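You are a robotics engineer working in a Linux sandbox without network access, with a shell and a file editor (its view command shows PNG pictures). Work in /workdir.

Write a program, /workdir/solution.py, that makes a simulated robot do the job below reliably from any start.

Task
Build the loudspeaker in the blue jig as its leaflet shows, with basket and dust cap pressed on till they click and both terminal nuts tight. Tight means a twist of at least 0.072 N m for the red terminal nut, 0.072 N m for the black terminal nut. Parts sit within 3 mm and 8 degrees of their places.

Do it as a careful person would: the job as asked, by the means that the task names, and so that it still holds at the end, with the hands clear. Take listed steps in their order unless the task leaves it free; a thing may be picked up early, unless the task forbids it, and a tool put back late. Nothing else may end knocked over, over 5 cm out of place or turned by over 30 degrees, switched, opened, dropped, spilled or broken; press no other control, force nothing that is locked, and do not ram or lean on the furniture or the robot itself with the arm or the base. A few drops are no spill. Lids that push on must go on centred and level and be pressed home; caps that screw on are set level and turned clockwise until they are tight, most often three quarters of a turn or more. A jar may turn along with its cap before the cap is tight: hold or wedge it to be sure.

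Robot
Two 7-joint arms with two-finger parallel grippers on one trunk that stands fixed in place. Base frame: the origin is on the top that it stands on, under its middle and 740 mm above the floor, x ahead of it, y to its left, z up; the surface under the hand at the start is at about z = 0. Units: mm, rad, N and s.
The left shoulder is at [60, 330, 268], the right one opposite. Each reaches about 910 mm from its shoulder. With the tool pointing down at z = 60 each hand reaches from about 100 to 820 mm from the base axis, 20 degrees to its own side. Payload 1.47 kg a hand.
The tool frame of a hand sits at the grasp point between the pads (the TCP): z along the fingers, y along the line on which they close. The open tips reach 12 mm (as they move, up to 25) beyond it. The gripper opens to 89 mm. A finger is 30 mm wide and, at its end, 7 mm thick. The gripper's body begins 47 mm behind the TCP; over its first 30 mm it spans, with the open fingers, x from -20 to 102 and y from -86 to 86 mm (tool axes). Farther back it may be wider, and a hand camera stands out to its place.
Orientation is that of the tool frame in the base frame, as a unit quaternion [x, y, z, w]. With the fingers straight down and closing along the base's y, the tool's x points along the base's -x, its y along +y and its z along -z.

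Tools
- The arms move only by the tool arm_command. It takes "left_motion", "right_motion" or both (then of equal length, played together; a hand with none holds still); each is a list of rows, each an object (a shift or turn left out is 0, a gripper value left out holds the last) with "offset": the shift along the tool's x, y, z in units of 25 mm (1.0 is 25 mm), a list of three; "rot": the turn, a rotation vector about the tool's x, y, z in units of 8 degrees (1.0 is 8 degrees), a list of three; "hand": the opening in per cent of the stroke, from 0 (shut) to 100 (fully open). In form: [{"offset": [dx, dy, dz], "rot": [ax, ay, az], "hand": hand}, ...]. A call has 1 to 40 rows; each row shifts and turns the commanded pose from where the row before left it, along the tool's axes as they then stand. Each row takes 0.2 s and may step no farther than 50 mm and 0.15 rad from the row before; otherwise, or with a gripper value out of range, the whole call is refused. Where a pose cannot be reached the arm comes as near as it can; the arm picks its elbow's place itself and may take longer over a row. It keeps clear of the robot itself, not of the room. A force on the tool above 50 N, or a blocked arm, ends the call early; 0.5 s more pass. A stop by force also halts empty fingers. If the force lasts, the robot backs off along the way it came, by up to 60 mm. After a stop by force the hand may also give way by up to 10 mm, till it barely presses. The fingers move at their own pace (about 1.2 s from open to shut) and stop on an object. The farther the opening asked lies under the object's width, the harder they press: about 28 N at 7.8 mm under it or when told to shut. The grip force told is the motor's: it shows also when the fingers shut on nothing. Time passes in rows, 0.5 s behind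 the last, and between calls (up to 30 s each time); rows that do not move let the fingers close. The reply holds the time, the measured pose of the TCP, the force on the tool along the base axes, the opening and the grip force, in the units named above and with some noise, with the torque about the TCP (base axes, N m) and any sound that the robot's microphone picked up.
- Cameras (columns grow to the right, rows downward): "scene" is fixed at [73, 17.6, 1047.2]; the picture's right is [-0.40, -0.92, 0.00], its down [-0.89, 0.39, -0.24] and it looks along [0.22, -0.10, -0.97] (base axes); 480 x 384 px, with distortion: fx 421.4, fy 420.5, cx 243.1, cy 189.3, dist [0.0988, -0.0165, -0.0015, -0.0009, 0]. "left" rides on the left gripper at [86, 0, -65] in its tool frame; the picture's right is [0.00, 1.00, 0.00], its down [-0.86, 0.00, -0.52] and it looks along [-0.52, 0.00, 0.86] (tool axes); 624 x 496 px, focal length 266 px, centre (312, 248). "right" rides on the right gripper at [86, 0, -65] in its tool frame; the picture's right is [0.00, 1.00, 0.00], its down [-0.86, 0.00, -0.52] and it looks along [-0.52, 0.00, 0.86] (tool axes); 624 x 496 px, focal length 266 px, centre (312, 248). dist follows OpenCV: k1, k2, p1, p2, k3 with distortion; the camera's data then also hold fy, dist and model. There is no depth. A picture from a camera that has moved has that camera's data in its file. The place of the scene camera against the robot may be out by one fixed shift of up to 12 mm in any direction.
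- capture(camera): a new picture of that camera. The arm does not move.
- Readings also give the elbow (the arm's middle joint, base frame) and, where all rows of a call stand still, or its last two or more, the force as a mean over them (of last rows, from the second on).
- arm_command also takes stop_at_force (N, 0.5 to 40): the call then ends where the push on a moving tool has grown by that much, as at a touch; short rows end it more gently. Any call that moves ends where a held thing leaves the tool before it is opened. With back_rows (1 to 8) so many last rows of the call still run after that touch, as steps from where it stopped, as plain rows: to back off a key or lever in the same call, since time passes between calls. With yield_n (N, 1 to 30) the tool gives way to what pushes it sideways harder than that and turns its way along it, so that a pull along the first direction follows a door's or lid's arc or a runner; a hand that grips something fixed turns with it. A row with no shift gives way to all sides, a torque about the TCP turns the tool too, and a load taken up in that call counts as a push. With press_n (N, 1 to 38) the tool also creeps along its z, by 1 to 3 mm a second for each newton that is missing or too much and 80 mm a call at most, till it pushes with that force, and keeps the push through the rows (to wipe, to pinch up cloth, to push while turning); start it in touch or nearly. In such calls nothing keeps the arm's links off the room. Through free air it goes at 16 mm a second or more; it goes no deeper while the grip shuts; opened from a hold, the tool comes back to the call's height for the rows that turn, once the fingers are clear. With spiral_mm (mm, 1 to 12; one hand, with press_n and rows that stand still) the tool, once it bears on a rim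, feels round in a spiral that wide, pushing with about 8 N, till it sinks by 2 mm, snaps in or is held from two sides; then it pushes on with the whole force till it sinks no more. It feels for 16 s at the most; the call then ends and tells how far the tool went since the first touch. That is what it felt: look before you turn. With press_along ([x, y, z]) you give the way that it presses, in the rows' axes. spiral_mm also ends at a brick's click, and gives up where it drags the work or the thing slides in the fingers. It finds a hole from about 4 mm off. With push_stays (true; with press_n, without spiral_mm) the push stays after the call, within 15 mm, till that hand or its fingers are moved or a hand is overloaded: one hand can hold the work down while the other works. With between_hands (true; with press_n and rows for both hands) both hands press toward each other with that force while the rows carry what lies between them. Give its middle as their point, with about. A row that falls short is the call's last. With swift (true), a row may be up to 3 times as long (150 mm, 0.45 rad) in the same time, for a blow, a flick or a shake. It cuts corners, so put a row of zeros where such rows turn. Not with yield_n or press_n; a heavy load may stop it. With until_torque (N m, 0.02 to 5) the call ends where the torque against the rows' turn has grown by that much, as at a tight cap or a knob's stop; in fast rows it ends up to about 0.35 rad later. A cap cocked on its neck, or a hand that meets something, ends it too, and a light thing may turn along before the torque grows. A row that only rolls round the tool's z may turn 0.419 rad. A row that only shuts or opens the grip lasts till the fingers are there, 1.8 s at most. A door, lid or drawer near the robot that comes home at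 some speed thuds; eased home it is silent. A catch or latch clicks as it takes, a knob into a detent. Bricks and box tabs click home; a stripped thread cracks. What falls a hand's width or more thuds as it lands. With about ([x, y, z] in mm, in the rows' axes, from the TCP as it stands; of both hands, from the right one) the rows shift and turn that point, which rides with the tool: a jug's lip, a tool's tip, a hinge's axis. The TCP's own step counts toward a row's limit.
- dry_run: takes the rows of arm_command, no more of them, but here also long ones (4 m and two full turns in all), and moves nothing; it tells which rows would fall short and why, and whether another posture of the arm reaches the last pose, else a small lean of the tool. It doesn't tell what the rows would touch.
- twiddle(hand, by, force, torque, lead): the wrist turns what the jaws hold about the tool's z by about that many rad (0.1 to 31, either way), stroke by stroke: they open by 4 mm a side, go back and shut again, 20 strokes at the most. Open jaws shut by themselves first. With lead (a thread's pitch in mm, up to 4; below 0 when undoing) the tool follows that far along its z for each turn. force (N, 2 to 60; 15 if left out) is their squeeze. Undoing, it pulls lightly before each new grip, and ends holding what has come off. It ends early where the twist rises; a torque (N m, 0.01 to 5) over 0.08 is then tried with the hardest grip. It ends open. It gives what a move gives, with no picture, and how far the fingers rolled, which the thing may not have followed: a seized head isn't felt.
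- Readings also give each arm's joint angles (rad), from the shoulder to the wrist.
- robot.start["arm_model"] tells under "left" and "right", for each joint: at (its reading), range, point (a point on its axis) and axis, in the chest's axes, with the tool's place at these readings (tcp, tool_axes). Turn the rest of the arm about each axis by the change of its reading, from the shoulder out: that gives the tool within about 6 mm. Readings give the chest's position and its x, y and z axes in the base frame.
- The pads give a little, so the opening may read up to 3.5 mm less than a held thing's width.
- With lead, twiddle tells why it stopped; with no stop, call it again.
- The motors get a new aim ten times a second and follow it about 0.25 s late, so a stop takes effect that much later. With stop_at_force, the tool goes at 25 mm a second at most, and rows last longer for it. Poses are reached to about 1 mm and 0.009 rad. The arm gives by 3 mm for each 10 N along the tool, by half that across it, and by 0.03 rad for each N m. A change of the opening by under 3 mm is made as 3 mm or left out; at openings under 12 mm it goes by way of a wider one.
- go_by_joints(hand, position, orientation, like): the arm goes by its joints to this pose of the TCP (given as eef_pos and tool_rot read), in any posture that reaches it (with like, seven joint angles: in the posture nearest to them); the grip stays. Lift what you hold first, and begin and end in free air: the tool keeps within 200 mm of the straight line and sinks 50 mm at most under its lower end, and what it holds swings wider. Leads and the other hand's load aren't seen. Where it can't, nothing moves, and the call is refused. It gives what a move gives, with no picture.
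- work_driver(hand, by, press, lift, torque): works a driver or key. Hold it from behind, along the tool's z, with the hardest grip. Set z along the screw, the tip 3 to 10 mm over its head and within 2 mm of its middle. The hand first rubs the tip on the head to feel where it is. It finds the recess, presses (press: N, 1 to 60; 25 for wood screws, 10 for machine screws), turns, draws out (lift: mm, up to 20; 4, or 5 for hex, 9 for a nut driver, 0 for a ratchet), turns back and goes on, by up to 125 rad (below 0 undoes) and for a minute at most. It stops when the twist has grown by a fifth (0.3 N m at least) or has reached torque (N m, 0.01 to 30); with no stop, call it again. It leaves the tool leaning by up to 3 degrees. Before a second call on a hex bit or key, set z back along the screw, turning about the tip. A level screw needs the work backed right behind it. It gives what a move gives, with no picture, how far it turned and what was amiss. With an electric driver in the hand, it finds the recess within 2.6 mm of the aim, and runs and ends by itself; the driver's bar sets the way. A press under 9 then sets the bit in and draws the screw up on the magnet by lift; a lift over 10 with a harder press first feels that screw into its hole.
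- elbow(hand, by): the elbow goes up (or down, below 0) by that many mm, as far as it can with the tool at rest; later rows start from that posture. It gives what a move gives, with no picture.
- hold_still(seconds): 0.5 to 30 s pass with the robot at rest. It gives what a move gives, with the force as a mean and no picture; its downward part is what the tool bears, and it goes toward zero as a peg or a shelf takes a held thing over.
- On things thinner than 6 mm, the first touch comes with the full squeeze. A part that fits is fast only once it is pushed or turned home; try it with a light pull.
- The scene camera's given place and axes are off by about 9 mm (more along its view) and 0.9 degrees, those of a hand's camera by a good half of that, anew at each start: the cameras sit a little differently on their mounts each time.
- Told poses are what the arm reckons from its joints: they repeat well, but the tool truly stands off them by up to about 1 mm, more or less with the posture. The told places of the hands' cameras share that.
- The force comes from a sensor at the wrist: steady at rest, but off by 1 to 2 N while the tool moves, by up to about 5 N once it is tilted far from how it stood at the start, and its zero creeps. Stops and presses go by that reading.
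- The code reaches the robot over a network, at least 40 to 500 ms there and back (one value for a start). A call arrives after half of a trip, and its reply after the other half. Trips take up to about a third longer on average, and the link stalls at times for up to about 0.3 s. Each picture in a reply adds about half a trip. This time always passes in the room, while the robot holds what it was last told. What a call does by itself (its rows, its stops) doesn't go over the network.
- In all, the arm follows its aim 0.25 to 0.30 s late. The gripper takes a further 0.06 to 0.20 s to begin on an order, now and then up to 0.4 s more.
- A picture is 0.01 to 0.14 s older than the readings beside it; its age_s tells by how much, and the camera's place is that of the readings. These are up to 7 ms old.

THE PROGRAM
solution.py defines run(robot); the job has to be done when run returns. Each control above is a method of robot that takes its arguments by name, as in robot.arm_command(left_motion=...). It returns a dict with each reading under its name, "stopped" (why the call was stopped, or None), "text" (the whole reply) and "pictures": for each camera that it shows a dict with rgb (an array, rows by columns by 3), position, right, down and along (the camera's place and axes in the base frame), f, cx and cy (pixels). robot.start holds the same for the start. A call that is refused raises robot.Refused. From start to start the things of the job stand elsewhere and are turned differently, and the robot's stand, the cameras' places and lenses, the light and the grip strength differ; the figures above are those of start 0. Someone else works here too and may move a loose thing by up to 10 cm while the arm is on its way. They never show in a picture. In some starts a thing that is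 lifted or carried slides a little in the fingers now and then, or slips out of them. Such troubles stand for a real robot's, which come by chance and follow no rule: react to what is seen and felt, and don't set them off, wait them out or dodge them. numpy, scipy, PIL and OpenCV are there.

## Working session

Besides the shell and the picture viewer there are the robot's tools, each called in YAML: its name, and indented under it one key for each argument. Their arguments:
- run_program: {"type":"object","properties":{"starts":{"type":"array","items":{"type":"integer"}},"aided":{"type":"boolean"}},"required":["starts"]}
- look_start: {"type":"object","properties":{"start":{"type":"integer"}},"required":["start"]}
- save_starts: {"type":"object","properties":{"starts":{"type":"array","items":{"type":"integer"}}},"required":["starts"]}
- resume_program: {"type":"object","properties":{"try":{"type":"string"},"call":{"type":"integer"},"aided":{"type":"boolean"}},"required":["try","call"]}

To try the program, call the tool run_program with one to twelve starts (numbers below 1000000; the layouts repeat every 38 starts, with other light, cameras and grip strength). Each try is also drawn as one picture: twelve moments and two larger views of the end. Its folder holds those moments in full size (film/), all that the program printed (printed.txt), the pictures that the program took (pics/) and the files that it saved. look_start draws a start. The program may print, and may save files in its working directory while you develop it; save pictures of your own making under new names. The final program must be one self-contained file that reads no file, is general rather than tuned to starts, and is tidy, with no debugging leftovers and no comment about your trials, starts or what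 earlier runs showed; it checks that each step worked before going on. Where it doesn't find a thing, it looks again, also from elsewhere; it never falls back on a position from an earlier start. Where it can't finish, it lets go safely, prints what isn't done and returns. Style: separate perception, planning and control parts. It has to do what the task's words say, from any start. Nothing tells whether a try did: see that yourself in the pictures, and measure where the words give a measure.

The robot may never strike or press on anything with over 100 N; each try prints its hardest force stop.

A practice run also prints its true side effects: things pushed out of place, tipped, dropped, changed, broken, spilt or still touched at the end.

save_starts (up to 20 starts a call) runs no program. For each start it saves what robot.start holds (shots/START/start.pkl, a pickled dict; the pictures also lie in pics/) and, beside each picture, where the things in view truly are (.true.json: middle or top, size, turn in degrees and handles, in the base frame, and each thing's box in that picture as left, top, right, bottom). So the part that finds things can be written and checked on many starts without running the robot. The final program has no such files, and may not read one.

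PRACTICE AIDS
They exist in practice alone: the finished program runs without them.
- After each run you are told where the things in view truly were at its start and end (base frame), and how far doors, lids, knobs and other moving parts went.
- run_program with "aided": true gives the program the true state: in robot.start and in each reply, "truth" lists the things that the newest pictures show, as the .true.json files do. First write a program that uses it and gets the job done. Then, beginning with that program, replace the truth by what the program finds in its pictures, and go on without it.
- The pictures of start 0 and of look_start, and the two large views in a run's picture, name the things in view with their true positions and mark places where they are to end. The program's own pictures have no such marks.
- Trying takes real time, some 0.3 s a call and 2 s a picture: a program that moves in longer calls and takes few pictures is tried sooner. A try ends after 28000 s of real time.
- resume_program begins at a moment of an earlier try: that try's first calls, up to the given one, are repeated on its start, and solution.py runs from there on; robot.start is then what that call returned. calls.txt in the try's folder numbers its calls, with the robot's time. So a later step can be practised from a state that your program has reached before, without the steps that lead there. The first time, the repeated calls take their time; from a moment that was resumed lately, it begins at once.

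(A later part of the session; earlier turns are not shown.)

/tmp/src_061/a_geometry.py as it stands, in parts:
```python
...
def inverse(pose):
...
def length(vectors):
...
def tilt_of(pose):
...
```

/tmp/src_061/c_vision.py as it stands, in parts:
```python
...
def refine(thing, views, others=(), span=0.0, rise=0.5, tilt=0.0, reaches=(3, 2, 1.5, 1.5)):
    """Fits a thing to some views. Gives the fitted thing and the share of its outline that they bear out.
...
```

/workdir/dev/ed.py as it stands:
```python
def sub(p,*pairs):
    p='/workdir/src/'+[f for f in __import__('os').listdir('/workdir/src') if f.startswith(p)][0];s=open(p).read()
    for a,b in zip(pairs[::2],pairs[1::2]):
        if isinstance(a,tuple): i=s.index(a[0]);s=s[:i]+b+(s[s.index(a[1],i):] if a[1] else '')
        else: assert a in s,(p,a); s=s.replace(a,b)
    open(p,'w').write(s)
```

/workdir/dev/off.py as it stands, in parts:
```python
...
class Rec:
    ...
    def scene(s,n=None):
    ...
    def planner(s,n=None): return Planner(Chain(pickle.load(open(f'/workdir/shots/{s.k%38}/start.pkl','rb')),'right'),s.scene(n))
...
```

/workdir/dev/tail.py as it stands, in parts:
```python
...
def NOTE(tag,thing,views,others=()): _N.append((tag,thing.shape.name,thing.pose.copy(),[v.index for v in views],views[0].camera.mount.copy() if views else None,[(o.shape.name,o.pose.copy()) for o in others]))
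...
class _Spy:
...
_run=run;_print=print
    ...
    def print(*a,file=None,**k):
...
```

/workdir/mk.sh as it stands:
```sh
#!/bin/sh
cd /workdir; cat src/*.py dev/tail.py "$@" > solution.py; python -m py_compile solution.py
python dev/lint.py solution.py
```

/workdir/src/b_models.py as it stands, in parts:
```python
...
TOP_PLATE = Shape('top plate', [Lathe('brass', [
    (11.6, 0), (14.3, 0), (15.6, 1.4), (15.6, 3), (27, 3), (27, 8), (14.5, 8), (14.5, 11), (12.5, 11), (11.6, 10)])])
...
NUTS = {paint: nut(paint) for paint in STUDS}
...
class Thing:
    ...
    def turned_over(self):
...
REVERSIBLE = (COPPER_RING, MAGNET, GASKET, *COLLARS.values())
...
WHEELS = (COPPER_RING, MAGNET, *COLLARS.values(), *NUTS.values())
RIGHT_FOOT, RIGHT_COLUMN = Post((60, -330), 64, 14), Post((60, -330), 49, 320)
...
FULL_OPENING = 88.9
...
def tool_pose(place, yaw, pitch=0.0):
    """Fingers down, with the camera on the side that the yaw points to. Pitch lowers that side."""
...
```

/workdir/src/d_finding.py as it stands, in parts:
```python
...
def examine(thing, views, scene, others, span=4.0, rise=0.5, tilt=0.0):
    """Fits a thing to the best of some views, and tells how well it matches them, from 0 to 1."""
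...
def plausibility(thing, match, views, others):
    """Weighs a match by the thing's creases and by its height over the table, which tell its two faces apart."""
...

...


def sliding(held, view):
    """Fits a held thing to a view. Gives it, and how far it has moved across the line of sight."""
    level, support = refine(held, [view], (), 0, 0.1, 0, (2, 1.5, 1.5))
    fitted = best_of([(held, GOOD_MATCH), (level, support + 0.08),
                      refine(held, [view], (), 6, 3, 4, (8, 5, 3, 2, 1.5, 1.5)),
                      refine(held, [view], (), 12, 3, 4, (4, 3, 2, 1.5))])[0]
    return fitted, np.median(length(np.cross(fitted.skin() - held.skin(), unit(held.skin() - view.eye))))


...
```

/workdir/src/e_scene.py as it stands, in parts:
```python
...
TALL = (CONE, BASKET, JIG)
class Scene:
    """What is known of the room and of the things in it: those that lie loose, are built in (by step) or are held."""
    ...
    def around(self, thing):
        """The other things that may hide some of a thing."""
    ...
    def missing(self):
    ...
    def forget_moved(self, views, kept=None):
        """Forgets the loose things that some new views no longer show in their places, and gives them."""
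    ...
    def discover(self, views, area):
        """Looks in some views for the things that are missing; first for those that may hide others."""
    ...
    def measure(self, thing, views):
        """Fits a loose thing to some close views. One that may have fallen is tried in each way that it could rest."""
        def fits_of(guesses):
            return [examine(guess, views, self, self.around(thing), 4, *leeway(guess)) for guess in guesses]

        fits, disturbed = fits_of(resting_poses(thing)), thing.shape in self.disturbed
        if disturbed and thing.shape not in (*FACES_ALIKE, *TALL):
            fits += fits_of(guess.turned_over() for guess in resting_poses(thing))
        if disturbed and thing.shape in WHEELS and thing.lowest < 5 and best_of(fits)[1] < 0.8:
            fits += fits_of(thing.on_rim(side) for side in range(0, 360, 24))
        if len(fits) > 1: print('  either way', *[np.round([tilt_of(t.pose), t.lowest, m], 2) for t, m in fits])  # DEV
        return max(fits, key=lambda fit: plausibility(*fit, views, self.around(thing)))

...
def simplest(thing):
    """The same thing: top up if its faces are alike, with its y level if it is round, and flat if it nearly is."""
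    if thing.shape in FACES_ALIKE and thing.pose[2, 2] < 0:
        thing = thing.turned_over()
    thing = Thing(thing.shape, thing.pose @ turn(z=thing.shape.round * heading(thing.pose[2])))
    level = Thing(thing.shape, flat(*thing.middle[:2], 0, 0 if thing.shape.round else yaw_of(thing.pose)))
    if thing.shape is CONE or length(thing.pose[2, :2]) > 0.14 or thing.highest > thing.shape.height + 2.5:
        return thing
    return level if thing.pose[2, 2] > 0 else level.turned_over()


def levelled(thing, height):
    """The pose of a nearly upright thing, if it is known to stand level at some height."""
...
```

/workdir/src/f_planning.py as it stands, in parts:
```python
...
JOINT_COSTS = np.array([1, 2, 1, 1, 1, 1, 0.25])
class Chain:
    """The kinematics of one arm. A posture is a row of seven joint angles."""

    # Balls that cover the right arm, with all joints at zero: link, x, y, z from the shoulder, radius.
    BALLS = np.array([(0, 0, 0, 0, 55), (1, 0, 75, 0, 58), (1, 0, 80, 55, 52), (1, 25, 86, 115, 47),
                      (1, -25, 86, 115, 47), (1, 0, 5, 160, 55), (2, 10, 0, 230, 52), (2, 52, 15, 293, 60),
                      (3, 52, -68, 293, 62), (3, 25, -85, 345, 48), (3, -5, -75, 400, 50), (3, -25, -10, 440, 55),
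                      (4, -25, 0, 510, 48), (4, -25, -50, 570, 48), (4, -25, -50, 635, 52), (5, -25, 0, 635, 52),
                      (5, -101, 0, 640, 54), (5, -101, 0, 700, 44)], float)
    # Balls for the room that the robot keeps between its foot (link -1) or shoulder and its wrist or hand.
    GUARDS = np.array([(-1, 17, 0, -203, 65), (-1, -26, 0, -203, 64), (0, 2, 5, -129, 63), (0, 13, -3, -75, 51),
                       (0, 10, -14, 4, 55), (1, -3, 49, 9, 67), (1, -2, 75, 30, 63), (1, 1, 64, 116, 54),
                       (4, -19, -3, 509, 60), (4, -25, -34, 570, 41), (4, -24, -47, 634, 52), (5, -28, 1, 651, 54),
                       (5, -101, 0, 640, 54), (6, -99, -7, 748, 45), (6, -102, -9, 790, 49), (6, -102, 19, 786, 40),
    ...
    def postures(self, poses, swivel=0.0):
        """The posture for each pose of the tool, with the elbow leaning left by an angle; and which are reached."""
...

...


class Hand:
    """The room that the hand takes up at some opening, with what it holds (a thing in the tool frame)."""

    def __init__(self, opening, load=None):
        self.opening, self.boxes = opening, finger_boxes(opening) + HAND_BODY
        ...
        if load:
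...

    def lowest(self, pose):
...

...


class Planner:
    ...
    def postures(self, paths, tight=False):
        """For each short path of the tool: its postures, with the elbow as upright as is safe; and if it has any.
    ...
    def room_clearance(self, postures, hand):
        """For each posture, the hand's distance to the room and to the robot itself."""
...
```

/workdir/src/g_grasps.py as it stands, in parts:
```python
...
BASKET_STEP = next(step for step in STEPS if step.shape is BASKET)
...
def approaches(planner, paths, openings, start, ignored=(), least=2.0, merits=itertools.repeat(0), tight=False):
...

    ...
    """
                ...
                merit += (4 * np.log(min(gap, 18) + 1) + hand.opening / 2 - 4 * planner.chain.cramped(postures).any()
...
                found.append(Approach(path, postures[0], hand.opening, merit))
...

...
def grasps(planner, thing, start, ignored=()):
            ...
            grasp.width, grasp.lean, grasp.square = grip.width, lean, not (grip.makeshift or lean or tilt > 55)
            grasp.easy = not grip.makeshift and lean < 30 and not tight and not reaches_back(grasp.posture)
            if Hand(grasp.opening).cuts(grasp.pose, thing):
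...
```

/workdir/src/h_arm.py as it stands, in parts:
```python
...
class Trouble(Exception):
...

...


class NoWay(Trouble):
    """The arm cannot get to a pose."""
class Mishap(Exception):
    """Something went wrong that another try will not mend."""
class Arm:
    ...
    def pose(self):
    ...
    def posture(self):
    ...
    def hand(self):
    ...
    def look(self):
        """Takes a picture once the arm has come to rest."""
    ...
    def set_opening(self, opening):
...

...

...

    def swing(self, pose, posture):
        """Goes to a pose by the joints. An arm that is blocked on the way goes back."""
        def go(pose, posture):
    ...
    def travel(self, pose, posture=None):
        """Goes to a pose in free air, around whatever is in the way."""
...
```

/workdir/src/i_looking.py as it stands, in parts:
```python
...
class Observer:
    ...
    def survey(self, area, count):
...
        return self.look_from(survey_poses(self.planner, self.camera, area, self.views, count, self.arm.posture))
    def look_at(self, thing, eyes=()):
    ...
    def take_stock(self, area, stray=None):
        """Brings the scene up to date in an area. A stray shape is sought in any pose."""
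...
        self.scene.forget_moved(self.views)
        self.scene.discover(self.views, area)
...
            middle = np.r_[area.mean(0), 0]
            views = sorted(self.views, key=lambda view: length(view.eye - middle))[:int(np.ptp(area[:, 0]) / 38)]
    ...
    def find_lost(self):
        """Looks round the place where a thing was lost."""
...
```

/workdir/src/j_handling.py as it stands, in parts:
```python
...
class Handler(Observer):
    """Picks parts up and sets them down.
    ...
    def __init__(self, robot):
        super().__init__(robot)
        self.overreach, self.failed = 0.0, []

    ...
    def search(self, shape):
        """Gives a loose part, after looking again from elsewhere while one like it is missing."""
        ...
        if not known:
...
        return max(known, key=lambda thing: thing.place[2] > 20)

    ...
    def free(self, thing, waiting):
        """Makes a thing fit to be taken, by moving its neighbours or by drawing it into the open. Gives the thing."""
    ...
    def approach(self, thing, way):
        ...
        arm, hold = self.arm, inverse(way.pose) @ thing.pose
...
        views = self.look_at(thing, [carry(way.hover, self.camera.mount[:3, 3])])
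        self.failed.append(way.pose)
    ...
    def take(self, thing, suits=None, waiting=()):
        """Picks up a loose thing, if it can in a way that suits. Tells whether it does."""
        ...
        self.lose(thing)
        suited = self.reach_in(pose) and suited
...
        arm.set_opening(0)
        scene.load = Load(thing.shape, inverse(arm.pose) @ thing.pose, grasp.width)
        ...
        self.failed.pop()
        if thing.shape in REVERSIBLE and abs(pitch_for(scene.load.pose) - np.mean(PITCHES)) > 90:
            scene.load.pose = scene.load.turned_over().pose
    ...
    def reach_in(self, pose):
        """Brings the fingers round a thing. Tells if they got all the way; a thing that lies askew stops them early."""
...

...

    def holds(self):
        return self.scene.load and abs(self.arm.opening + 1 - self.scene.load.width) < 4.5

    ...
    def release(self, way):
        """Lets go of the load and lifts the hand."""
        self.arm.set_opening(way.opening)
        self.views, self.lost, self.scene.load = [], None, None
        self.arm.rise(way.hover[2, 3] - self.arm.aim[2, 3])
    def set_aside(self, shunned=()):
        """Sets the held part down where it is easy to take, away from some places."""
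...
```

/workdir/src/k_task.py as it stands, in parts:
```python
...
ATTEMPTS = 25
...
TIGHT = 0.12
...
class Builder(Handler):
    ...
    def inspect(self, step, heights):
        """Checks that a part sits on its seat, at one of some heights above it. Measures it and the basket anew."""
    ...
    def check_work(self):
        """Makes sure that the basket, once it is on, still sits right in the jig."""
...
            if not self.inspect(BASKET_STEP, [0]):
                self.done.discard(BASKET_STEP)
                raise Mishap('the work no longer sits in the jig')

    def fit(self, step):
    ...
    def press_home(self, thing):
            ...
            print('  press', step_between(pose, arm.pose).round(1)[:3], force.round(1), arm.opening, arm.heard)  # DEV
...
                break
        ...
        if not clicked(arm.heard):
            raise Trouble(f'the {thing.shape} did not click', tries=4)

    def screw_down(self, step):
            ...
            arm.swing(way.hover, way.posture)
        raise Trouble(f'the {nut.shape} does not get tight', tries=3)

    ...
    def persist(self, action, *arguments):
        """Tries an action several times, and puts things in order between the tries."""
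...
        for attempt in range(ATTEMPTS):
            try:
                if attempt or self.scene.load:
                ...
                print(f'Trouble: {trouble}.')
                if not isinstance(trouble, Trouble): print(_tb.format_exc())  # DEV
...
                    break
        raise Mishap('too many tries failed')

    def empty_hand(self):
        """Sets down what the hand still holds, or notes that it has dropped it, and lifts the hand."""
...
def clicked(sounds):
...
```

```bash
cd /workdir; python - <<'E'
exec(open('/workdir/dev/ed.py').read())
sub('f_', "(1, 25, 86, 115, 50)", "(1, 25, 86, 115, 47)", "(1, -25, 86, 115, 50)", "(1, -25, 86, 115, 47)",
'''class Hand:
''', '''def reaches_back(posture):
    """Whether the arm is slewed so far round that it has to pass over its own shoulder to get there."""
    return abs(posture[0]) > 1.9


class Hand:
''')
sub('g_', "- length((postures[0] - start) * JOINT_COSTS))", "- length((postures[0] - start) * JOINT_COSTS) - 20 * reaches_back(postures[0]))",
 "abs(grasp.posture[0]) < 1.9", "not reaches_back(grasp.posture)")
sub('h_', '''    """A step did not go as planned."""
''', '''    """A step did not go as planned. It is worth so many tries."""

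    def __init__(self, message, tries=np.inf):
        super().__init__(message)
        self.tries = tries
''',
'''    def swing(self, pose, posture):
''', '''    def spread(self, opening):
        """Sets the opening of the empty hand. It comes out of a tight place before it opens wide."""
        hemmed_in = reaches_back(self.posture) or self.planner.room_clearance(self.posture[None], Hand(opening)) < 25
        if hemmed_in and opening > self.opening + 10:
            self.come_clear()
        self.set_opening(opening)

    def come_clear(self):
        """Takes the hand into the open, high over the middle of the kit."""
        self.travel(tool_pose((340, self.planner.scene.wall + 360, 260), 0))

    def swing(self, pose, posture):
''')
sub('i_', "self.arm.set_opening(FULL_OPENING)", "self.arm.spread(FULL_OPENING)",
'''        self.scene.forget_moved(self.views)
        self.scene.discover(self.views, area)
        if stray in self.scene.missing() and self.views:
''', '''        if not self.views:
            raise NoWay('the camera could not be brought to look')
        self.scene.forget_moved(self.views)
        self.scene.discover(self.views, area)
        if stray in self.scene.missing():
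''')
sub('j_', "self.overreach, self.failed, self.vain_searches = 0.0, [], Counter()", "self.overreach, self.failed = 0.0, []",
'''            self.vain_searches[shape] += 1
            raise (Trouble if self.vain_searches[shape] < 5 else Mishap)(f'the {shape} was not found')
''', '''            raise Trouble(f'the {shape} was not found', tries=5)
''',
'''        arm.set_opening(way.opening)
        views = self.look_at(thing, [carry''', '''        arm.spread(way.opening)
        views = self.look_at(thing, [carry''',
'''        suited = self.reach_in(pose) and suited
''', '''        suited = self.reach_in(pose) and suited
        if thing.shape is TOP_PLATE:
            self.check_face(thing)
''',
'''    def holds(self):
''', '''    def check_face(self, thing):
        """Makes sure from close by which way up a thing lies."""
        if is_other_way_up(thing, self.arm.look()):
            self.scene.loose.append(thing.turned_over())
            self.lost = None
            raise Trouble(f'the {thing.shape} lies the other way up')

    def holds(self):
''')
sub('d_', '''def sliding(held, view):
''', '''def is_other_way_up(thing, view):
    """Whether a close view speaks for a thing being turned over."""
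    thing = refine(thing, [view], (), 3, 3, 6, (10, 7, 5, 4, 3, 2, 1.5))[0]
    as_it_is, turned = (plausibility(*refine(guess, [view], (), 0, 1, 2), [view], ())
                        for guess in (thing, thing.turned_over()))
    print('  face', round(tilt_of(thing.pose)), round(as_it_is, 2), round(turned, 2)); NOTE('face', thing, [view])  # DEV
    return turned > as_it_is + 0.05


def sliding(held, view):
''')
sub('b_', "WHEELS = (", "FACES_ALIKE = (*REVERSIBLE, TOP_PLATE)\nWHEELS = (")
sub('e_', "not in (*REVERSIBLE, *TALL)", "not in (*FACES_ALIKE, *TALL)", "thing.shape in REVERSIBLE and", "thing.shape in FACES_ALIKE and")
sub('k_', '''        if BASKET_STEP in self.done and not self.inspect(BASKET_STEP, [0]):
            self.done.discard(BASKET_STEP)
            raise Mishap('the work no longer sits in the jig')
''', '''        if BASKET_STEP in self.done:
            self.arm.come_clear()
            if not self.inspect(BASKET_STEP, [0]):
                self.done.discard(BASKET_STEP)
                raise Mishap('the work no longer sits in the jig')
''',
"HARDEST_PRESS = 42.0", "LIGHTEST_PRESS, HARDEST_PRESS = 12.0, 42.0",
"if clicked(arm.heard) or force[2] > HARDEST_PRESS:", "if force[2] > (LIGHTEST_PRESS if clicked(arm.heard) else HARDEST_PRESS):",
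"did not click')", "did not click', tries=4)",
"does not get tight')", "does not get tight', tries=3)",
'''        for attempt in range(ATTEMPTS):
''', '''        repeats = Counter()
        for attempt in range(ATTEMPTS):
''',
'''print(_tb.format_exc())  # DEV
''', '''print(_tb.format_exc())  # DEV
                repeats[str(trouble)] += 1
                if isinstance(trouble, Trouble) and repeats[str(trouble)] >= trouble.tries:
                    break
''',
"self.arm.travel(tool_pose(self.scene.jig.place * [0, 1, 0] + [340, 0, 260], 0))", "self.arm.come_clear()")
E
./mk.sh; cat dev/tail.py dev/x1.py
```

```text
# ---- development wrapper
import pickle as _pk, time as _time, traceback as _tb
np.set_printoptions(suppress=True, linewidth=200)
_S=[];_N=[];_B=[]
def NOTE(tag,thing,views,others=()): _N.append((tag,thing.shape.name,thing.pose.copy(),[v.index for v in views],views[0].camera.mount.copy() if views else None,[(o.shape.name,o.pose.copy()) for o in others]))
_vi=Arm.view_in
def _view_in(self,reply):
    v=_vi(self,reply);p=dict(reply['pictures'][self.side],w=self.opening,tag='',truth=reply.get('truth'),call=self.robot.n);p['rgb']=cv2.imencode('.png',v.rgb)[1];v.index=len(_S);_S.append(p);return v
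Arm.view_in=_view_in
_bi=Builder.__init__
def _init(self,robot): _bi(self,robot);_B.append(self)
Builder.__init__=_init
def _state(b):
    T=lambda t:t and (t.shape.name,t.pose.copy());s=b.scene
    return dict(wall=s.wall,jig=T(s.jig),leaflet=T(s.leaflet),loose=[T(t) for t in s.loose],built=[T(s.built.get(k)) for k in STEPS],load=T(b.scene.load),mount=b.camera.mount,hue=b.camera.table_hue,bias=b.arm.bias,over=b.overreach,q=b.arm.posture)
def restore(b,st):
    SH={s.name:s for s in STOCK+[JIG,LEAFLET]};T=lambda t:t and Thing(SH[t[0]],t[1]);s=b.scene
    s.wall,s.jig,s.leaflet,s.loose,s.built=st['wall'],T(st['jig']),T(st['leaflet']),[T(t) for t in st['loose']],{k:T(t) for k,t in zip(STEPS,st['built']) if t}
    b.scene.load=st['load'] and Load(SH[st['load'][0]],st['load'][1],GRIPS[SH[st['load'][0]]][0].width);b.camera.mount=st['mount'];b.camera.table_hue=st['hue'];b.arm.bias=st['bias'];b.overreach=st['over']
class _Spy:
    def __init__(s,r): s.r=r;s.start=r.start;s.Refused=r.Refused;s.n=0;s.f=open('log.txt','w');s.states={}
    def __getattr__(s,name):
        def call(**k):
            if _B: s.states[s.n]=_state(_B[-1])
            a={x:(y if not x.endswith('motion') else (len(y),{p:np.round(q,3).tolist() for p,q in y[0].items()})) for x,y in k.items() if x not in('orientation',)}
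            a={x:(np.round(y,2).tolist() if x in('position','like') else y) for x,y in a.items()}
            try: r=getattr(s.r,name)(**k)
            except s.Refused as e: print('REFUSED',name,a,e,file=s.f,flush=True);print('  REFUSED',name,e);raise
            s.n+=1;extra=[l for l in r['text'].split('\n') if not re.match(r'(left_|right_|chest|t:|picture)',l)]
            print(s.n,name,a,'->',*[r.get(x) for x in('t','right_eef_pos','right_contact_force','right_torque','right_width','right_finger_force','right_joint angles')],extra,file=s.f,flush=True) if name!='capture' else print(s.n,'capture',len(_S),file=s.f)
            return r
        return call
_run=run;_print=print
def run(robot):
    global print
    spy=_Spy(robot)
    def print(*a,file=None,**k):
        if file is None:
            _print('#',*a,file=spy.f,flush=True)
            if str(a[0]).startswith('  '): return
        _print(*a,file=file,**k)
    try: (globals().get('experiment') or _run)(spy)
    finally:
        _pk.dump(dict(shots=_S,notes=_N,states=spy.states),open('rec.pkl','wb'));_print('cpu',round(_time.process_time()))
def resume(robot,run,n=None):
    b=Builder.__new__(Builder);R=_pk.load(open(f'/workdir/runs/{run}/rec.pkl','rb'))
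    if 'right' not in robot.start.get('pictures',{}) or 'arm_model' not in robot.start:
        print('  start keys',list(robot.start));s0=_pk.load(open(f"/workdir/shots/{int(run.split('start')[1].split('_')[0])%38}/start.pkl",'rb'));robot.start={**s0,**robot.start,'pictures':{'right':R['shots'][0]}}
    b.__init__(robot);restore(b,R['states'][n or max(R['states'])]);b.arm.aim=b.arm.pose;return b
```

```bash
cd /workdir; cat > /tmp/e1.py <<'E'
def experiment(robot):
    ft=Handler.feel_table
    def feel(b):
        ft(b)
        cf=Handler.check_face;Handler.check_face=lambda *a:None
        me=Scene.measure
        def measure(self,thing,views):
            if thing.pose[2,2]<-.9:
                f,m=examine(thing.turned_over(),views,self,self.around(thing),4,0.5,0);return Thing(f.shape,f.pose@inverse(thing.turned_over().pose)@thing.pose),m
            return me(self,thing,views)
        Scene.measure=measure
        for shape in (TOP_PLATE,NUTS['red']):
            try:
                t=b.search(shape);t=b.free(t,())
                t.pose=t.turned_over().pose
                print('FLIP',shape);b.take(t);b.set_aside()
            except Trouble as e:
                print('FLIP failed',e);t.pose=levelled(t,0);b.empty_hand()
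                if b.lost: b.find_lost()
        Handler.check_face=cf;Scene.measure=me
    Handler.feel_table=feel
    _run(robot)
E
./mk.sh /tmp/e1.py
```

```text
(no output)
```

run_program:
  starts: [258,249,251,260,261,262,263,264,265]

```text
start 258: the program ran to its end; ended at 2188 s after 971 calls; force stops 0; side effects: dr cone is still touched; picture: runs/063_start258/film.png
truly, at the start (base frame, mm): pole plate middle [218.0, -15.0, 11.0], turned -7.0 degrees; ring magnet middle [238.0, 100.0, 6.0], turned -108.0 degrees; top plate middle [218.0, 206.0, 6.0], turned -45.0 degrees; yellow spider middle [277.0, -379.0, 4.0], turned 96.0 degrees; speaker cone middle [478.0, -420.0, 24.0], turned -83.0 degrees; gasket segment middle [383.0, -463.0, 5.0], turned -142.0 degrees; gasket segment middle [-23.0, -183.0, 5.0], turned -48.0 degrees; gasket segment middle [385.0, -212.0, 5.0], turned 84.0 degrees; speaker basket middle [367.0, 95.0, 29.0], turned -90.0 degrees; red terminal nut middle [320.0, -31.0, 6.0], turned 60.0 degrees; black terminal nut middle [231.0, -285.0, 6.0], turned -149.0 degrees; dust cap middle [272.0, -228.0, 7.0], turned 52.0 degrees; cone stand middle [390.0, -380.0, 12.0], turned -90.0 degrees; loudspeaker leaflet middle [539.0, -135.0, 133.0], turned -90.0 degrees
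truly, at the end (base frame, mm): top plate middle [288.0, -135.0, 27.0], turned -88.0 degrees; yellow spider middle [277.0, -379.0, 4.0], turned 96.0 degrees; speaker cone middle [479.0, -421.0, 104.0], turned -74.0 degrees; gasket segment middle [383.0, -463.0, 5.0], turned -142.0 degrees; gasket segment middle [-23.0, -183.0, 5.0], turned -48.0 degrees; gasket segment middle [385.0, -212.0, 5.0], turned 84.0 degrees; speaker basket middle [273.0, -135.0, 58.0], turned -91.0 degrees; red terminal nut middle [206.0, -116.0, 78.0], turned -14.0 degrees; black terminal nut middle [206.0, -152.0, 78.0], turned -50.0 degrees; dust cap middle [272.0, -228.0, 7.0], turned 52.0 degrees; cone stand middle [390.0, -380.0, 12.0], turned -90.0 degrees; loudspeaker leaflet middle [541.0, -136.0, 133.0], turned -89.0 degrees; two-way speaker leaflet middle [539.0, 590.0, 133.0], turned -90.0 degrees; damping block middle [390.0, 470.0, 15.0], turned -90.0 degrees; damping block middle [390.0, 400.0, 15.0], turned -90.0 degrees; port tube middle [410.0, 330.0, 24.0], turned -90.0 degrees
hing outside).
Giving up: too many tries failed.
Trouble: stopped in row 3 (right hand): the arm was blocked (forearm on something outside).
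Trouble: stopped in row 3 (right hand): the arm was blocked (forearm on something outside).
Trouble: stopped in row 3 (right hand): the arm was blocked (forearm on something outside).
Trouble: stopped in row 3 (right hand): the arm was blocked (forearm on something outside).
Trouble: stopped in row 3 (right hand): the arm was blocked (forearm on something outside).
Trouble: stopped in row 3 (right hand): the arm was blocked (forearm on something outside).
Trouble: stopped in row 3 (right hand): the arm was blocked (forearm on something outside).
Trouble: stopped in row 3 (right hand): the arm was blocked (forearm on something outside).
Trouble: stopped in row 3 (right hand): the arm was blocked (forearm on something outside).
Trouble: stopped in row 3 (right hand): the arm was blocked (forearm on something outside).
Trouble: stopped in row 3 (right hand): the arm was blocked (forearm on something outside).
Trouble: stopped in row 3 (right hand): the arm was blocked (forearm on something outside).
Trouble: stopped in row 3 (right hand): the arm was blocked (forearm on something outside).
Trouble: stopped in row 3 (right hand): the arm was blocked (forearm on something outside).
Trouble: stopped in row 3 (right hand): the arm was blocked (forearm on something outside).
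Trouble: stopped in row 3 (right hand): the arm was blocked (forearm on something outside).
Trouble: stopped in row 3 (right hand): the arm was blocked (forearm on something outside).
Trouble: stopped in row 3 (right hand): the arm was blocked (forearm on something outside).
Trouble: stopped in row 3 (right hand): the arm was blocked (forearm on something outside).
Trouble: stopped in row 3 (right hand): the arm was blocked (forearm on something outside).
Trouble: stopped in row 3 (right hand): the arm was blocked (forearm on something outside).
Trouble: stopped in row 3 (right hand): the arm was blocked (forearm on something outside).
Trouble: stopped in row 3 (right hand): the arm was blocked (forearm on something outside).
Trouble: stopped in row 3 (right hand): the arm was blocked (forearm on something outside).
Trouble: stopped in row 3 (right hand): the arm was blocked (forearm on something outside).
The hand could not be taken clear.
Not done: black nut, spider, cone, dust cap, gasket segment, gasket segment, gasket segment, gasket segment
cpu 963

start 249: the program ran to its end; ended at 4929 s after 2585 calls; force stops 0; side effects: none; picture: runs/063_start249/film.png
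truly, at the start (base frame, mm): pole plate middle [179.0, -192.0, 11.0], turned 34.0 degrees; copper ring middle [311.0, -322.0, 3.0], turned 9.0 degrees; ring magnet middle [297.0, -22.0, 6.0], turned -114.0 degrees; top plate middle [373.0, 76.0, 6.0], turned 114.0 degrees; red terminal collar middle [368.0, -328.0, 4.0], turned 5.0 degrees; black terminal collar middle [270.0, -122.0, 4.0], turned -50.0 degrees; yellow spider middle [443.0, -393.0, 4.0], turned 101.0 degrees; speaker cone middle [395.0, -222.0, 30.0], turned -90.0 degrees; gasket segment middle [336.0, -459.0, 5.0], turned -79.0 degrees; gasket segment middle [506.0, -291.0, 5.0], turned 74.0 degrees; gasket segment middle [204.0, -404.0, 5.0], turned -60.0 degrees; speaker basket middle [536.0, 77.0, 29.0], turned -167.0 degrees; red terminal nut middle [255.0, -308.0, 6.0], turned 106.0 degrees; black terminal nut middle [207.0, -312.0, 6.0], turned -84.0 degrees; dust cap middle [191.0, -506.0, 7.0], turned -15.0 degrees; loudspeaker leaflet middle [648.0, -252.0, 133.0], turned -90.0 degrees
truly, at the end (base frame, mm): pole plate middle [386.0, -235.0, 17.0], turned -116.0 degrees; ring magnet middle [386.0, -235.0, 17.0], turned -161.0 degrees; top plate middle [386.0, -235.0, 26.0], turned 77.0 degrees; red terminal collar middle [308.0, -217.0, 71.0], turned 17.0 degrees; black terminal collar middle [309.0, -253.0, 71.0], turned -52.0 degrees; yellow spider middle [386.0, -235.0, 44.0], turned 116.0 degrees; speaker cone middle [386.0, -235.0, 47.0], turned -100.0 degrees; gasket segment middle [386.0, -285.0, 73.0], turned -180.0 degrees; gasket segment middle [336.0, -234.0, 73.0], turned 90.0 degrees; gasket segment middle [437.0, -235.0, 73.0], turned -90.0 degrees; gasket segment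 middle [386.0, -185.0, 73.0], turned 0.0 degrees; speaker basket middle [373.0, -235.0, 57.0], turned -90.0 degrees; red terminal nut middle [308.0, -217.0, 81.0], turned 35.0 degrees; black terminal nut middle [308.0, -253.0, 81.0], turned -160.0 degrees; dust cap middle [386.0, -235.0, 68.0], turned 74.0 degrees; loudspeaker leaflet middle [648.0, -252.0, 133.0], turned -90.0 degrees
FLIP top plate
FLIP red nut
Moving the cone out of the way.
Trouble: no grip suits the red nut.
Trouble: no grip suits the red nut.
Trouble: no grip suits the red nut.
Trouble: no grip suits the red nut.
Trouble: no grip suits the red nut.
Trouble: no grip suits the red nut.
Trouble: no grip suits the red nut.
The loudspeaker is built.
cpu 618

start 251: the program ran to its end; ended at 1751 s after 1010 calls; force stops 0; side effects: none; picture: runs/063_start251/film.png
truly, at the start (base frame, mm): pole plate middle [104.0, -127.0, 11.0], turned 77.0 degrees; copper ring middle [171.0, -137.0, 3.0], turned -24.0 degrees; ring magnet middle [156.0, -218.0, 6.0], turned -7.0 degrees; top plate middle [226.0, 128.0, 6.0], turned 174.0 degrees; red terminal collar middle [212.0, -551.0, 4.0], turned 150.0 degrees; black terminal collar middle [308.0, -535.0, 4.0], turned 111.0 degrees; yellow spider middle [179.0, -415.0, 4.0], turned 84.0 degrees; speaker cone middle [451.0, -188.0, 24.0], turned -169.0 degrees; gasket segment middle [262.0, -397.0, 5.0], turned -77.0 degrees; gasket segment middle [443.0, -349.0, 5.0], turned -160.0 degrees; gasket segment middle [237.0, -284.0, 5.0], turned -66.0 degrees; gasket segment middle [452.0, -415.0, 5.0], turned 0.0 degrees; speaker basket middle [421.0, 29.0, 29.0], turned -109.0 degrees; red terminal nut middle [335.0,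 -342.0, 6.0], turned 50.0 degrees; dust cap middle [246.0, -187.0, 7.0], turned 67.0 degrees; loudspeaker leaflet middle [639.0, -235.0, 133.0], turned -90.0 degrees
truly, at the end (base frame, mm): speaker cone middle [385.0, -235.0, 47.0], turned -167.0 degrees; gasket segment middle [436.0, -236.0, 73.0], turned -90.0 degrees; gasket segment middle [386.0, -186.0, 73.0], turned -1.0 degrees; gasket segment middle [336.0, -236.0, 73.0], turned 90.0 degrees; gasket segment middle [386.0, -286.0, 73.0], turned 179.0 degrees; speaker basket middle [373.0, -236.0, 57.0], turned -91.0 degrees; red terminal nut middle [308.0, -216.0, 81.0], turned -44.0 degrees; black terminal nut middle [307.0, -252.0, 81.0], turned 125.0 degrees; dust cap middle [385.0, -235.0, 66.0], turned 22.0 degrees; loudspeaker leaflet middle [639.0, -235.0, 133.0], turned -90.0 degrees; two-way speaker leaflet middle [639.0, 490.0, 133.0], turned -90.0 degrees; open speaker cabinet middle [360.0, 490.0, 49.0], turned -90.0 degrees; cone stand middle [490.0, -480.0, 12.0], turned -90.0 degrees; damping block middle [490.0, 370.0, 15.0], turned -90.0 degrees; square woofer middle [375.0, 340.0, 28.0], turned -90.0 degrees; damping block middle [490.0, 300.0, 15.0], turned -90.0 degrees
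FLIP top plate
FLIP red nut
Moving the cone out of the way.
Trouble: the top plate lies the other way up.
The loudspeaker is built.
cpu 189

start 260: the program ran to its end; ended at 1708 s after 1022 calls; force stops 0; side effects: none; picture: runs/063_start260/film.png
truly, at the start (base frame, mm): pole plate middle [178.0, -467.0, 11.0], turned 51.0 degrees; copper ring middle [361.0, -202.0, 3.0], turned 41.0 degrees; ring magnet middle [119.0, -146.0, 6.0], turned 58.0 degrees; top plate middle [295.0, -93.0, 6.0], turned 140.0 degrees; red terminal collar middle [253.0, -325.0, 4.0], turned -144.0 degrees; black terminal collar middle [114.0, -227.0, 4.0], turned -159.0 degrees; yellow spider middle [482.0, -230.0, 4.0], turned 58.0 degrees; speaker cone middle [365.0, -588.0, 33.0], turned 98.0 degrees; gasket segment middle [362.0, -601.0, 5.0], turned 82.0 degrees; gasket segment middle [382.0, -450.0, 5.0], turned -104.0 degrees; gasket segment middle [284.0, -482.0, 5.0], turned -117.0 degrees; gasket segment middle [123.0, -554.0, 5.0], turned 166.0 degrees; speaker basket middle [562.0, -22.0, 29.0], turned 106.0 degrees; red terminal nut middle [407.0, -247.0, 6.0], turned -87.0 degrees; black terminal nut middle [263.0, -282.0, 6.0], turned 122.0 degrees; dust cap middle [493.0, -473.0, 7.0], turned 85.0 degrees
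truly, at the end (base frame, mm): copper ring middle [386.0, -336.0, 17.0], turned 9.0 degrees; top plate middle [385.0, -336.0, 26.0], turned -110.0 degrees; yellow spider middle [386.0, -336.0, 44.0], turned 87.0 degrees; speaker cone middle [385.0, -336.0, 47.0], turned 130.0 degrees; gasket segment middle [385.0, -386.0, 73.0], turned 180.0 degrees; gasket segment middle [386.0, -286.0, 73.0], turned -1.0 degrees; gasket segment middle [436.0, -337.0, 73.0], turned -90.0 degrees; gasket segment middle [336.0, -336.0, 73.0], turned 90.0 degrees; speaker basket middle [372.0, -336.0, 57.0], turned -91.0 degrees; red terminal nut middle [308.0, -316.0, 81.0], turned 39.0 degrees; black terminal nut middle [307.0, -352.0, 81.0], turned 107.0 degrees; dust cap middle [385.0, -336.0, 68.0], turned 113.0 degrees; loudspeaker leaflet middle [640.0, -340.0, 133.0], turned -91.0 degrees; two-way speaker leaflet middle [639.0, 390.0, 133.0], turned -90.0 degrees; cone stand middle [490.0, -580.0, 12.0], turned -90.0 degrees; open speaker cabinet middle [360.0, 390.0, 49.0], turned -90.0 degrees
FLIP top plate
FLIP red nut
Drawing the red nut into the open.
The ring magnet has slid in the fingers.
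The gasket segment has slid in the fingers.
The loudspeaker is built.
cpu 199

start 261: the program ran to its end; ended at 1643 s after 900 calls; force stops 0; side effects: none; picture: runs/063_start261/film.png
truly, at the start (base frame, mm): pole plate middle [331.0, -75.0, 11.0], turned -110.0 degrees; copper ring middle [340.0, 104.0, 3.0], turned 120.0 degrees; ring magnet middle [140.0, -156.0, 6.0], turned -108.0 degrees; top plate middle [272.0, 70.0, 6.0], turned -89.0 degrees; red terminal collar middle [263.0, -463.0, 4.0], turned -51.0 degrees; black terminal collar middle [213.0, -93.0, 4.0], turned 37.0 degrees; yellow spider middle [320.0, -384.0, 4.0], turned 10.0 degrees; speaker cone middle [370.0, -293.0, 30.0], turned -11.0 degrees; gasket segment middle [182.0, -280.0, 5.0], turned 40.0 degrees; gasket segment middle [170.0, -484.0, 5.0], turned 47.0 degrees; gasket segment middle [387.0, -489.0, 5.0], turned 86.0 degrees; gasket segment middle [345.0, -570.0, 5.0], turned 172.0 degrees; speaker basket middle [467.0, -5.0, 29.0], turned -90.0 degrees; red terminal nut middle [474.0, -565.0, 6.0], turned -80.0 degrees; black terminal nut middle [334.0, -487.0, 6.0], turned 164.0 degrees; dust cap middle [245.0, -173.0, 7.0], turned -180.0 degrees
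truly, at the end (base frame, mm): pole plate middle [385.0, -235.0, 17.0], turned 148.0 degrees; copper ring middle [386.0, -235.0, 17.0], turned 14.0 degrees; ring magnet middle [385.0, -236.0, 17.0], turned 84.0 degrees; top plate middle [385.0, -235.0, 26.0], turned -116.0 degrees; red terminal collar middle [307.0, -217.0, 71.0], turned 72.0 degrees; black terminal collar middle [307.0, -253.0, 71.0], turned -34.0 degrees; yellow spider middle [385.0, -235.0, 44.0], turned 39.0 degrees; speaker cone middle [385.0, -235.0, 47.0], turned -130.0 degrees; gasket segment middle [334.0, -235.0, 73.0], turned 90.0 degrees; gasket segment middle [385.0, -285.0, 73.0], turned -180.0 degrees; gasket segment middle [385.0, -185.0, 73.0], turned 0.0 degrees; gasket segment middle [435.0, -235.0, 73.0], turned -90.0 degrees; speaker basket middle [372.0, -235.0, 57.0], turned -90.0 degrees; red terminal nut middle [307.0, -217.0, 81.0], turned 33.0 degrees; black terminal nut middle [307.0, -253.0, 81.0], turned -128.0 degrees; dust cap middle [385.0, -235.0, 66.0], turned -180.0 degrees
FLIP top plate
FLIP failed stopped in row 7 (right hand): the held thing left the tool
FLIP red nut
Drawing the red nut into the open.
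Moving the cone out of the way.
Drawing the gasket segment into the open.
Drawing the gasket segment into the open.
The loudspeaker is built.
cpu 180

start 262: the program ran to its end; ended at 1609 s after 963 calls; force stops 0; side effects: none; picture: runs/063_start262/film.png
truly, at the start (base frame, mm): pole plate middle [251.0, -266.0, 11.0], turned -69.0 degrees; copper ring middle [345.0, -231.0, 3.0], turned -79.0 degrees; ring magnet middle [166.0, 11.0, 6.0], turned -23.0 degrees; top plate middle [86.0, -157.0, 6.0], turned -97.0 degrees; red terminal collar middle [182.0, -252.0, 4.0], turned -4.0 degrees; black terminal collar middle [106.0, -471.0, 4.0], turned -173.0 degrees; yellow spider middle [173.0, -464.0, 4.0], turned -55.0 degrees; speaker cone middle [368.0, -510.0, 24.0], turned -36.0 degrees; gasket segment middle [252.0, -595.0, 5.0], turned -120.0 degrees; gasket segment middle [147.0, -646.0, 5.0], turned -7.0 degrees; gasket segment middle [387.0, -475.0, 5.0], turned -138.0 degrees; gasket segment middle [484.0, -391.0, 5.0], turned -177.0 degrees; speaker basket middle [380.0, -113.0, 29.0], turned -100.0 degrees; red terminal nut middle [262.0, -389.0, 6.0], turned 105.0 degrees; black terminal nut middle [506.0, -285.0, 6.0], turned -62.0 degrees; dust cap middle [331.0, -661.0, 7.0], turned -170.0 degrees
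truly, at the end (base frame, mm): pole plate middle [386.0, -335.0, 17.0], turned -85.0 degrees; copper ring middle [386.0, -335.0, 17.0], turned -95.0 degrees; ring magnet middle [386.0, -335.0, 17.0], turned -102.0 degrees; red terminal collar middle [308.0, -316.0, 71.0], turned 75.0 degrees; yellow spider middle [386.0, -335.0, 44.0], turned 95.0 degrees; speaker cone middle [386.0, -335.0, 47.0], turned -2.0 degrees; gasket segment middle [336.0, -335.0, 73.0], turned 90.0 degrees; gasket segment middle [436.0, -335.0, 73.0], turned -90.0 degrees; gasket segment middle [387.0, -385.0, 73.0], turned 180.0 degrees; gasket segment middle [386.0, -285.0, 73.0], turned 1.0 degrees; speaker basket middle [373.0, -335.0, 57.0], turned -90.0 degrees; red terminal nut middle [308.0, -317.0, 81.0], turned 176.0 degrees; black terminal nut middle [308.0, -353.0, 81.0], turned -10.0 degrees; dust cap middle [386.0, -335.0, 66.0], turned -95.0 degrees; loudspeaker leaflet middle [639.0, -335.0, 133.0], turned -90.0 degrees; two-way speaker leaflet middle [639.0, 390.0, 133.0], turned -90.0 degrees
FLIP top plate
Drawing the top plate into the open.
FLIP red nut
FLIP failed the fingers do not hold the red nut
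Drawing the gasket segment into the open.
The loudspeaker is built.
cpu 163

start 263: the program ran to its end; ended at 1624 s after 981 calls; force stops 0; side effects: none; picture: runs/063_start263/film.png
truly, at the start (base frame, mm): pole plate middle [152.0, -73.0, 11.0], turned 122.0 degrees; copper ring middle [313.0, 113.0, 3.0], turned -88.0 degrees; ring magnet middle [306.0, -3.0, 6.0], turned 102.0 degrees; top plate middle [226.0, 34.0, 6.0], turned 179.0 degrees; red terminal collar middle [495.0, -68.0, 4.0], turned -154.0 degrees; black terminal collar middle [507.0, -254.0, 4.0], turned -137.0 degrees; yellow spider middle [216.0, -403.0, 4.0], turned 5.0 degrees; speaker cone middle [325.0, -387.0, 24.0], turned -91.0 degrees; gasket segment middle [254.0, -170.0, 5.0], turned -64.0 degrees; gasket segment middle [154.0, -210.0, 5.0], turned -64.0 degrees; gasket segment middle [421.0, -288.0, 5.0], turned -1.0 degrees; gasket segment middle [386.0, -378.0, 5.0], turned 1.0 degrees; speaker basket middle [457.0, 80.0, 29.0], turned -85.0 degrees; red terminal nut middle [479.0, -142.0, 6.0], turned 88.0 degrees; black terminal nut middle [439.0, -231.0, 6.0], turned 64.0 degrees; dust cap middle [553.0, -454.0, 7.0], turned -122.0 degrees
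truly, at the end (base frame, mm): copper ring middle [386.0, -134.0, 17.0], turned -117.0 degrees; ring magnet middle [386.0, -135.0, 17.0], turned 74.0 degrees; red terminal collar middle [309.0, -116.0, 71.0], turned -83.0 degrees; black terminal collar middle [309.0, -152.0, 71.0], turned 157.0 degrees; speaker cone middle [386.0, -135.0, 47.0], turned -62.0 degrees; gasket segment middle [337.0, -135.0, 73.0], turned 91.0 degrees; gasket segment middle [437.0, -135.0, 73.0], turned -90.0 degrees; gasket segment middle [387.0, -85.0, 73.0], turned 0.0 degrees; gasket segment middle [387.0, -185.0, 73.0], turned -180.0 degrees; speaker basket middle [374.0, -135.0, 57.0], turned -91.0 degrees; red terminal nut middle [309.0, -116.0, 81.0], turned 6.0 degrees; black terminal nut middle [308.0, -152.0, 81.0], turned 30.0 degrees; dust cap middle [386.0, -135.0, 66.0], turned 88.0 degrees; loudspeaker leaflet middle [648.0, -163.0, 133.0], turned -88.0 degrees; two-way speaker leaflet middle [638.0, 590.0, 133.0], turned -90.0 degrees; cone stand middle [490.0, -380.0, 12.0], turned -90.0 degrees
FLIP top plate
FLIP red nut
Drawing the red nut into the open.
Drawing the gasket segment into the open.
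The loudspeaker is built.
cpu 196

start 264: the program ran to its end; ended at 1619 s after 948 calls; force stops 0; side effects: none; picture: runs/063_start264/film.png
truly, at the start (base frame, mm): pole plate middle [208.0, -353.0, 11.0], turned 1.0 degrees; copper ring middle [304.0, 35.0, 3.0], turned -178.0 degrees; ring magnet middle [165.0, -169.0, 6.0], turned -103.0 degrees; top plate middle [494.0, -432.0, 6.0], turned -6.0 degrees; red terminal collar middle [172.0, -421.0, 4.0], turned -124.0 degrees; black terminal collar middle [303.0, -240.0, 4.0], turned 31.0 degrees; yellow spider middle [391.0, -468.0, 4.0], turned -108.0 degrees; speaker cone middle [252.0, -474.0, 33.0], turned 118.0 degrees; gasket segment middle [256.0, -480.0, 5.0], turned 92.0 degrees; gasket segment middle [599.0, -572.0, 5.0], turned 20.0 degrees; gasket segment middle [384.0, -619.0, 5.0], turned -43.0 degrees; gasket segment middle [77.0, -505.0, 5.0], turned -66.0 degrees; speaker basket middle [437.0, -163.0, 29.0], turned -177.0 degrees; red terminal nut middle [455.0, -289.0, 6.0], turned -135.0 degrees; black terminal nut middle [253.0, -624.0, 6.0], turned 114.0 degrees; dust cap middle [307.0, -612.0, 7.0], turned 56.0 degrees
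truly, at the end (base frame, mm): copper ring middle [386.0, -335.0, 17.0], turned 122.0 degrees; top plate middle [386.0, -336.0, 26.0], turned -3.0 degrees; black terminal collar middle [308.0, -353.0, 71.0], turned -12.0 degrees; speaker cone middle [385.0, -335.0, 47.0], turned 132.0 degrees; gasket segment middle [386.0, -386.0, 73.0], turned 180.0 degrees; gasket segment middle [336.0, -336.0, 73.0], turned 90.0 degrees; gasket segment middle [435.0, -336.0, 73.0], turned -90.0 degrees; gasket segment middle [386.0, -285.0, 73.0], turned -1.0 degrees; speaker basket middle [373.0, -336.0, 57.0], turned -90.0 degrees; red terminal nut middle [308.0, -317.0, 81.0], turned 157.0 degrees; black terminal nut middle [308.0, -353.0, 81.0], turned 95.0 degrees; dust cap middle [385.0, -335.0, 66.0], turned 71.0 degrees; loudspeaker leaflet middle [648.0, -267.0, 133.0], turned -91.0 degrees; two-way speaker leaflet middle [639.0, 390.0, 133.0], turned -90.0 degrees; cone stand middle [490.0, -580.0, 12.0], turned -90.0 degrees; open speaker cabinet middle [360.0, 390.0, 49.0], turned -90.0 degrees
FLIP top plate
Drawing the top plate into the open.
FLIP failed stopped in row 6 (right hand): the held thing left the tool
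FLIP red nut
Drawing the red nut into the open.
The gasket segment has slid in the fingers.
The gasket segment has slid in the fingers.
The loudspeaker is built.
cpu 189

start 265: the program ran to its end; ended at 2021 s after 938 calls; force stops 0; side effects: none; picture: runs/063_start265/film.png
truly, at the start (base frame, mm): pole plate middle [209.0, 57.0, 11.0], turned -178.0 degrees; copper ring middle [336.0, 79.0, 3.0], turned -167.0 degrees; ring magnet middle [220.0, 164.0, 6.0], turned 102.0 degrees; top plate middle [310.0, 218.0, 6.0], turned -167.0 degrees; red terminal collar middle [463.0, -25.0, 4.0], turned 153.0 degrees; black terminal collar middle [391.0, -26.0, 4.0], turned 24.0 degrees; yellow spider middle [225.0, -92.0, 4.0], turned 143.0 degrees; speaker cone middle [359.0, -427.0, 24.0], turned -173.0 degrees; gasket segment middle [219.0, -326.0, 5.0], turned -17.0 degrees; gasket segment middle [189.0, -235.0, 5.0], turned 50.0 degrees; gasket segment middle [413.0, -289.0, 5.0], turned 33.0 degrees; gasket segment middle [488.0, -144.0, 5.0], turned 36.0 degrees; speaker basket middle [466.0, 98.0, 29.0], turned -91.0 degrees; red terminal nut middle [307.0, 23.0, 6.0], turned 57.0 degrees; black terminal nut middle [327.0, -257.0, 6.0], turned -70.0 degrees; dust cap middle [354.0, -207.0, 7.0], turned -54.0 degrees
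truly, at the end (base frame, mm): pole plate middle [385.0, -135.0, 17.0], turned 137.0 degrees; copper ring middle [385.0, -135.0, 17.0], turned 178.0 degrees; ring magnet middle [385.0, -135.0, 17.0], turned 82.0 degrees; top plate middle [385.0, -134.0, 26.0], turned 172.0 degrees; red terminal collar middle [307.0, -117.0, 71.0], turned 179.0 degrees; black terminal collar middle [307.0, -153.0, 71.0], turned 8.0 degrees; yellow spider middle [384.0, -135.0, 44.0], turned 143.0 degrees; speaker cone middle [384.0, -135.0, 47.0], turned -44.0 degrees; gasket segment middle [385.0, -184.0, 73.0], turned -179.0 degrees; gasket segment middle [335.0, -134.0, 73.0], turned 89.0 degrees; gasket segment middle [435.0, -134.0, 73.0], turned -90.0 degrees; gasket segment middle [385.0, -85.0, 73.0], turned 0.0 degrees; speaker basket middle [372.0, -134.0, 57.0], turned -90.0 degrees; red terminal nut middle [306.0, -117.0, 81.0], turned -156.0 degrees; black terminal nut middle [307.0, -153.0, 81.0], turned -60.0 degrees; dust cap middle [384.0, -135.0, 66.0], turned -10.0 degrees
FLIP top plate
FLIP red nut
Trouble: the top plate lies the other way up.
Trouble: the fingers do not hold the top plate.
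The gasket segment has slid in the fingers.
The loudspeaker is built.
cpu 226
```

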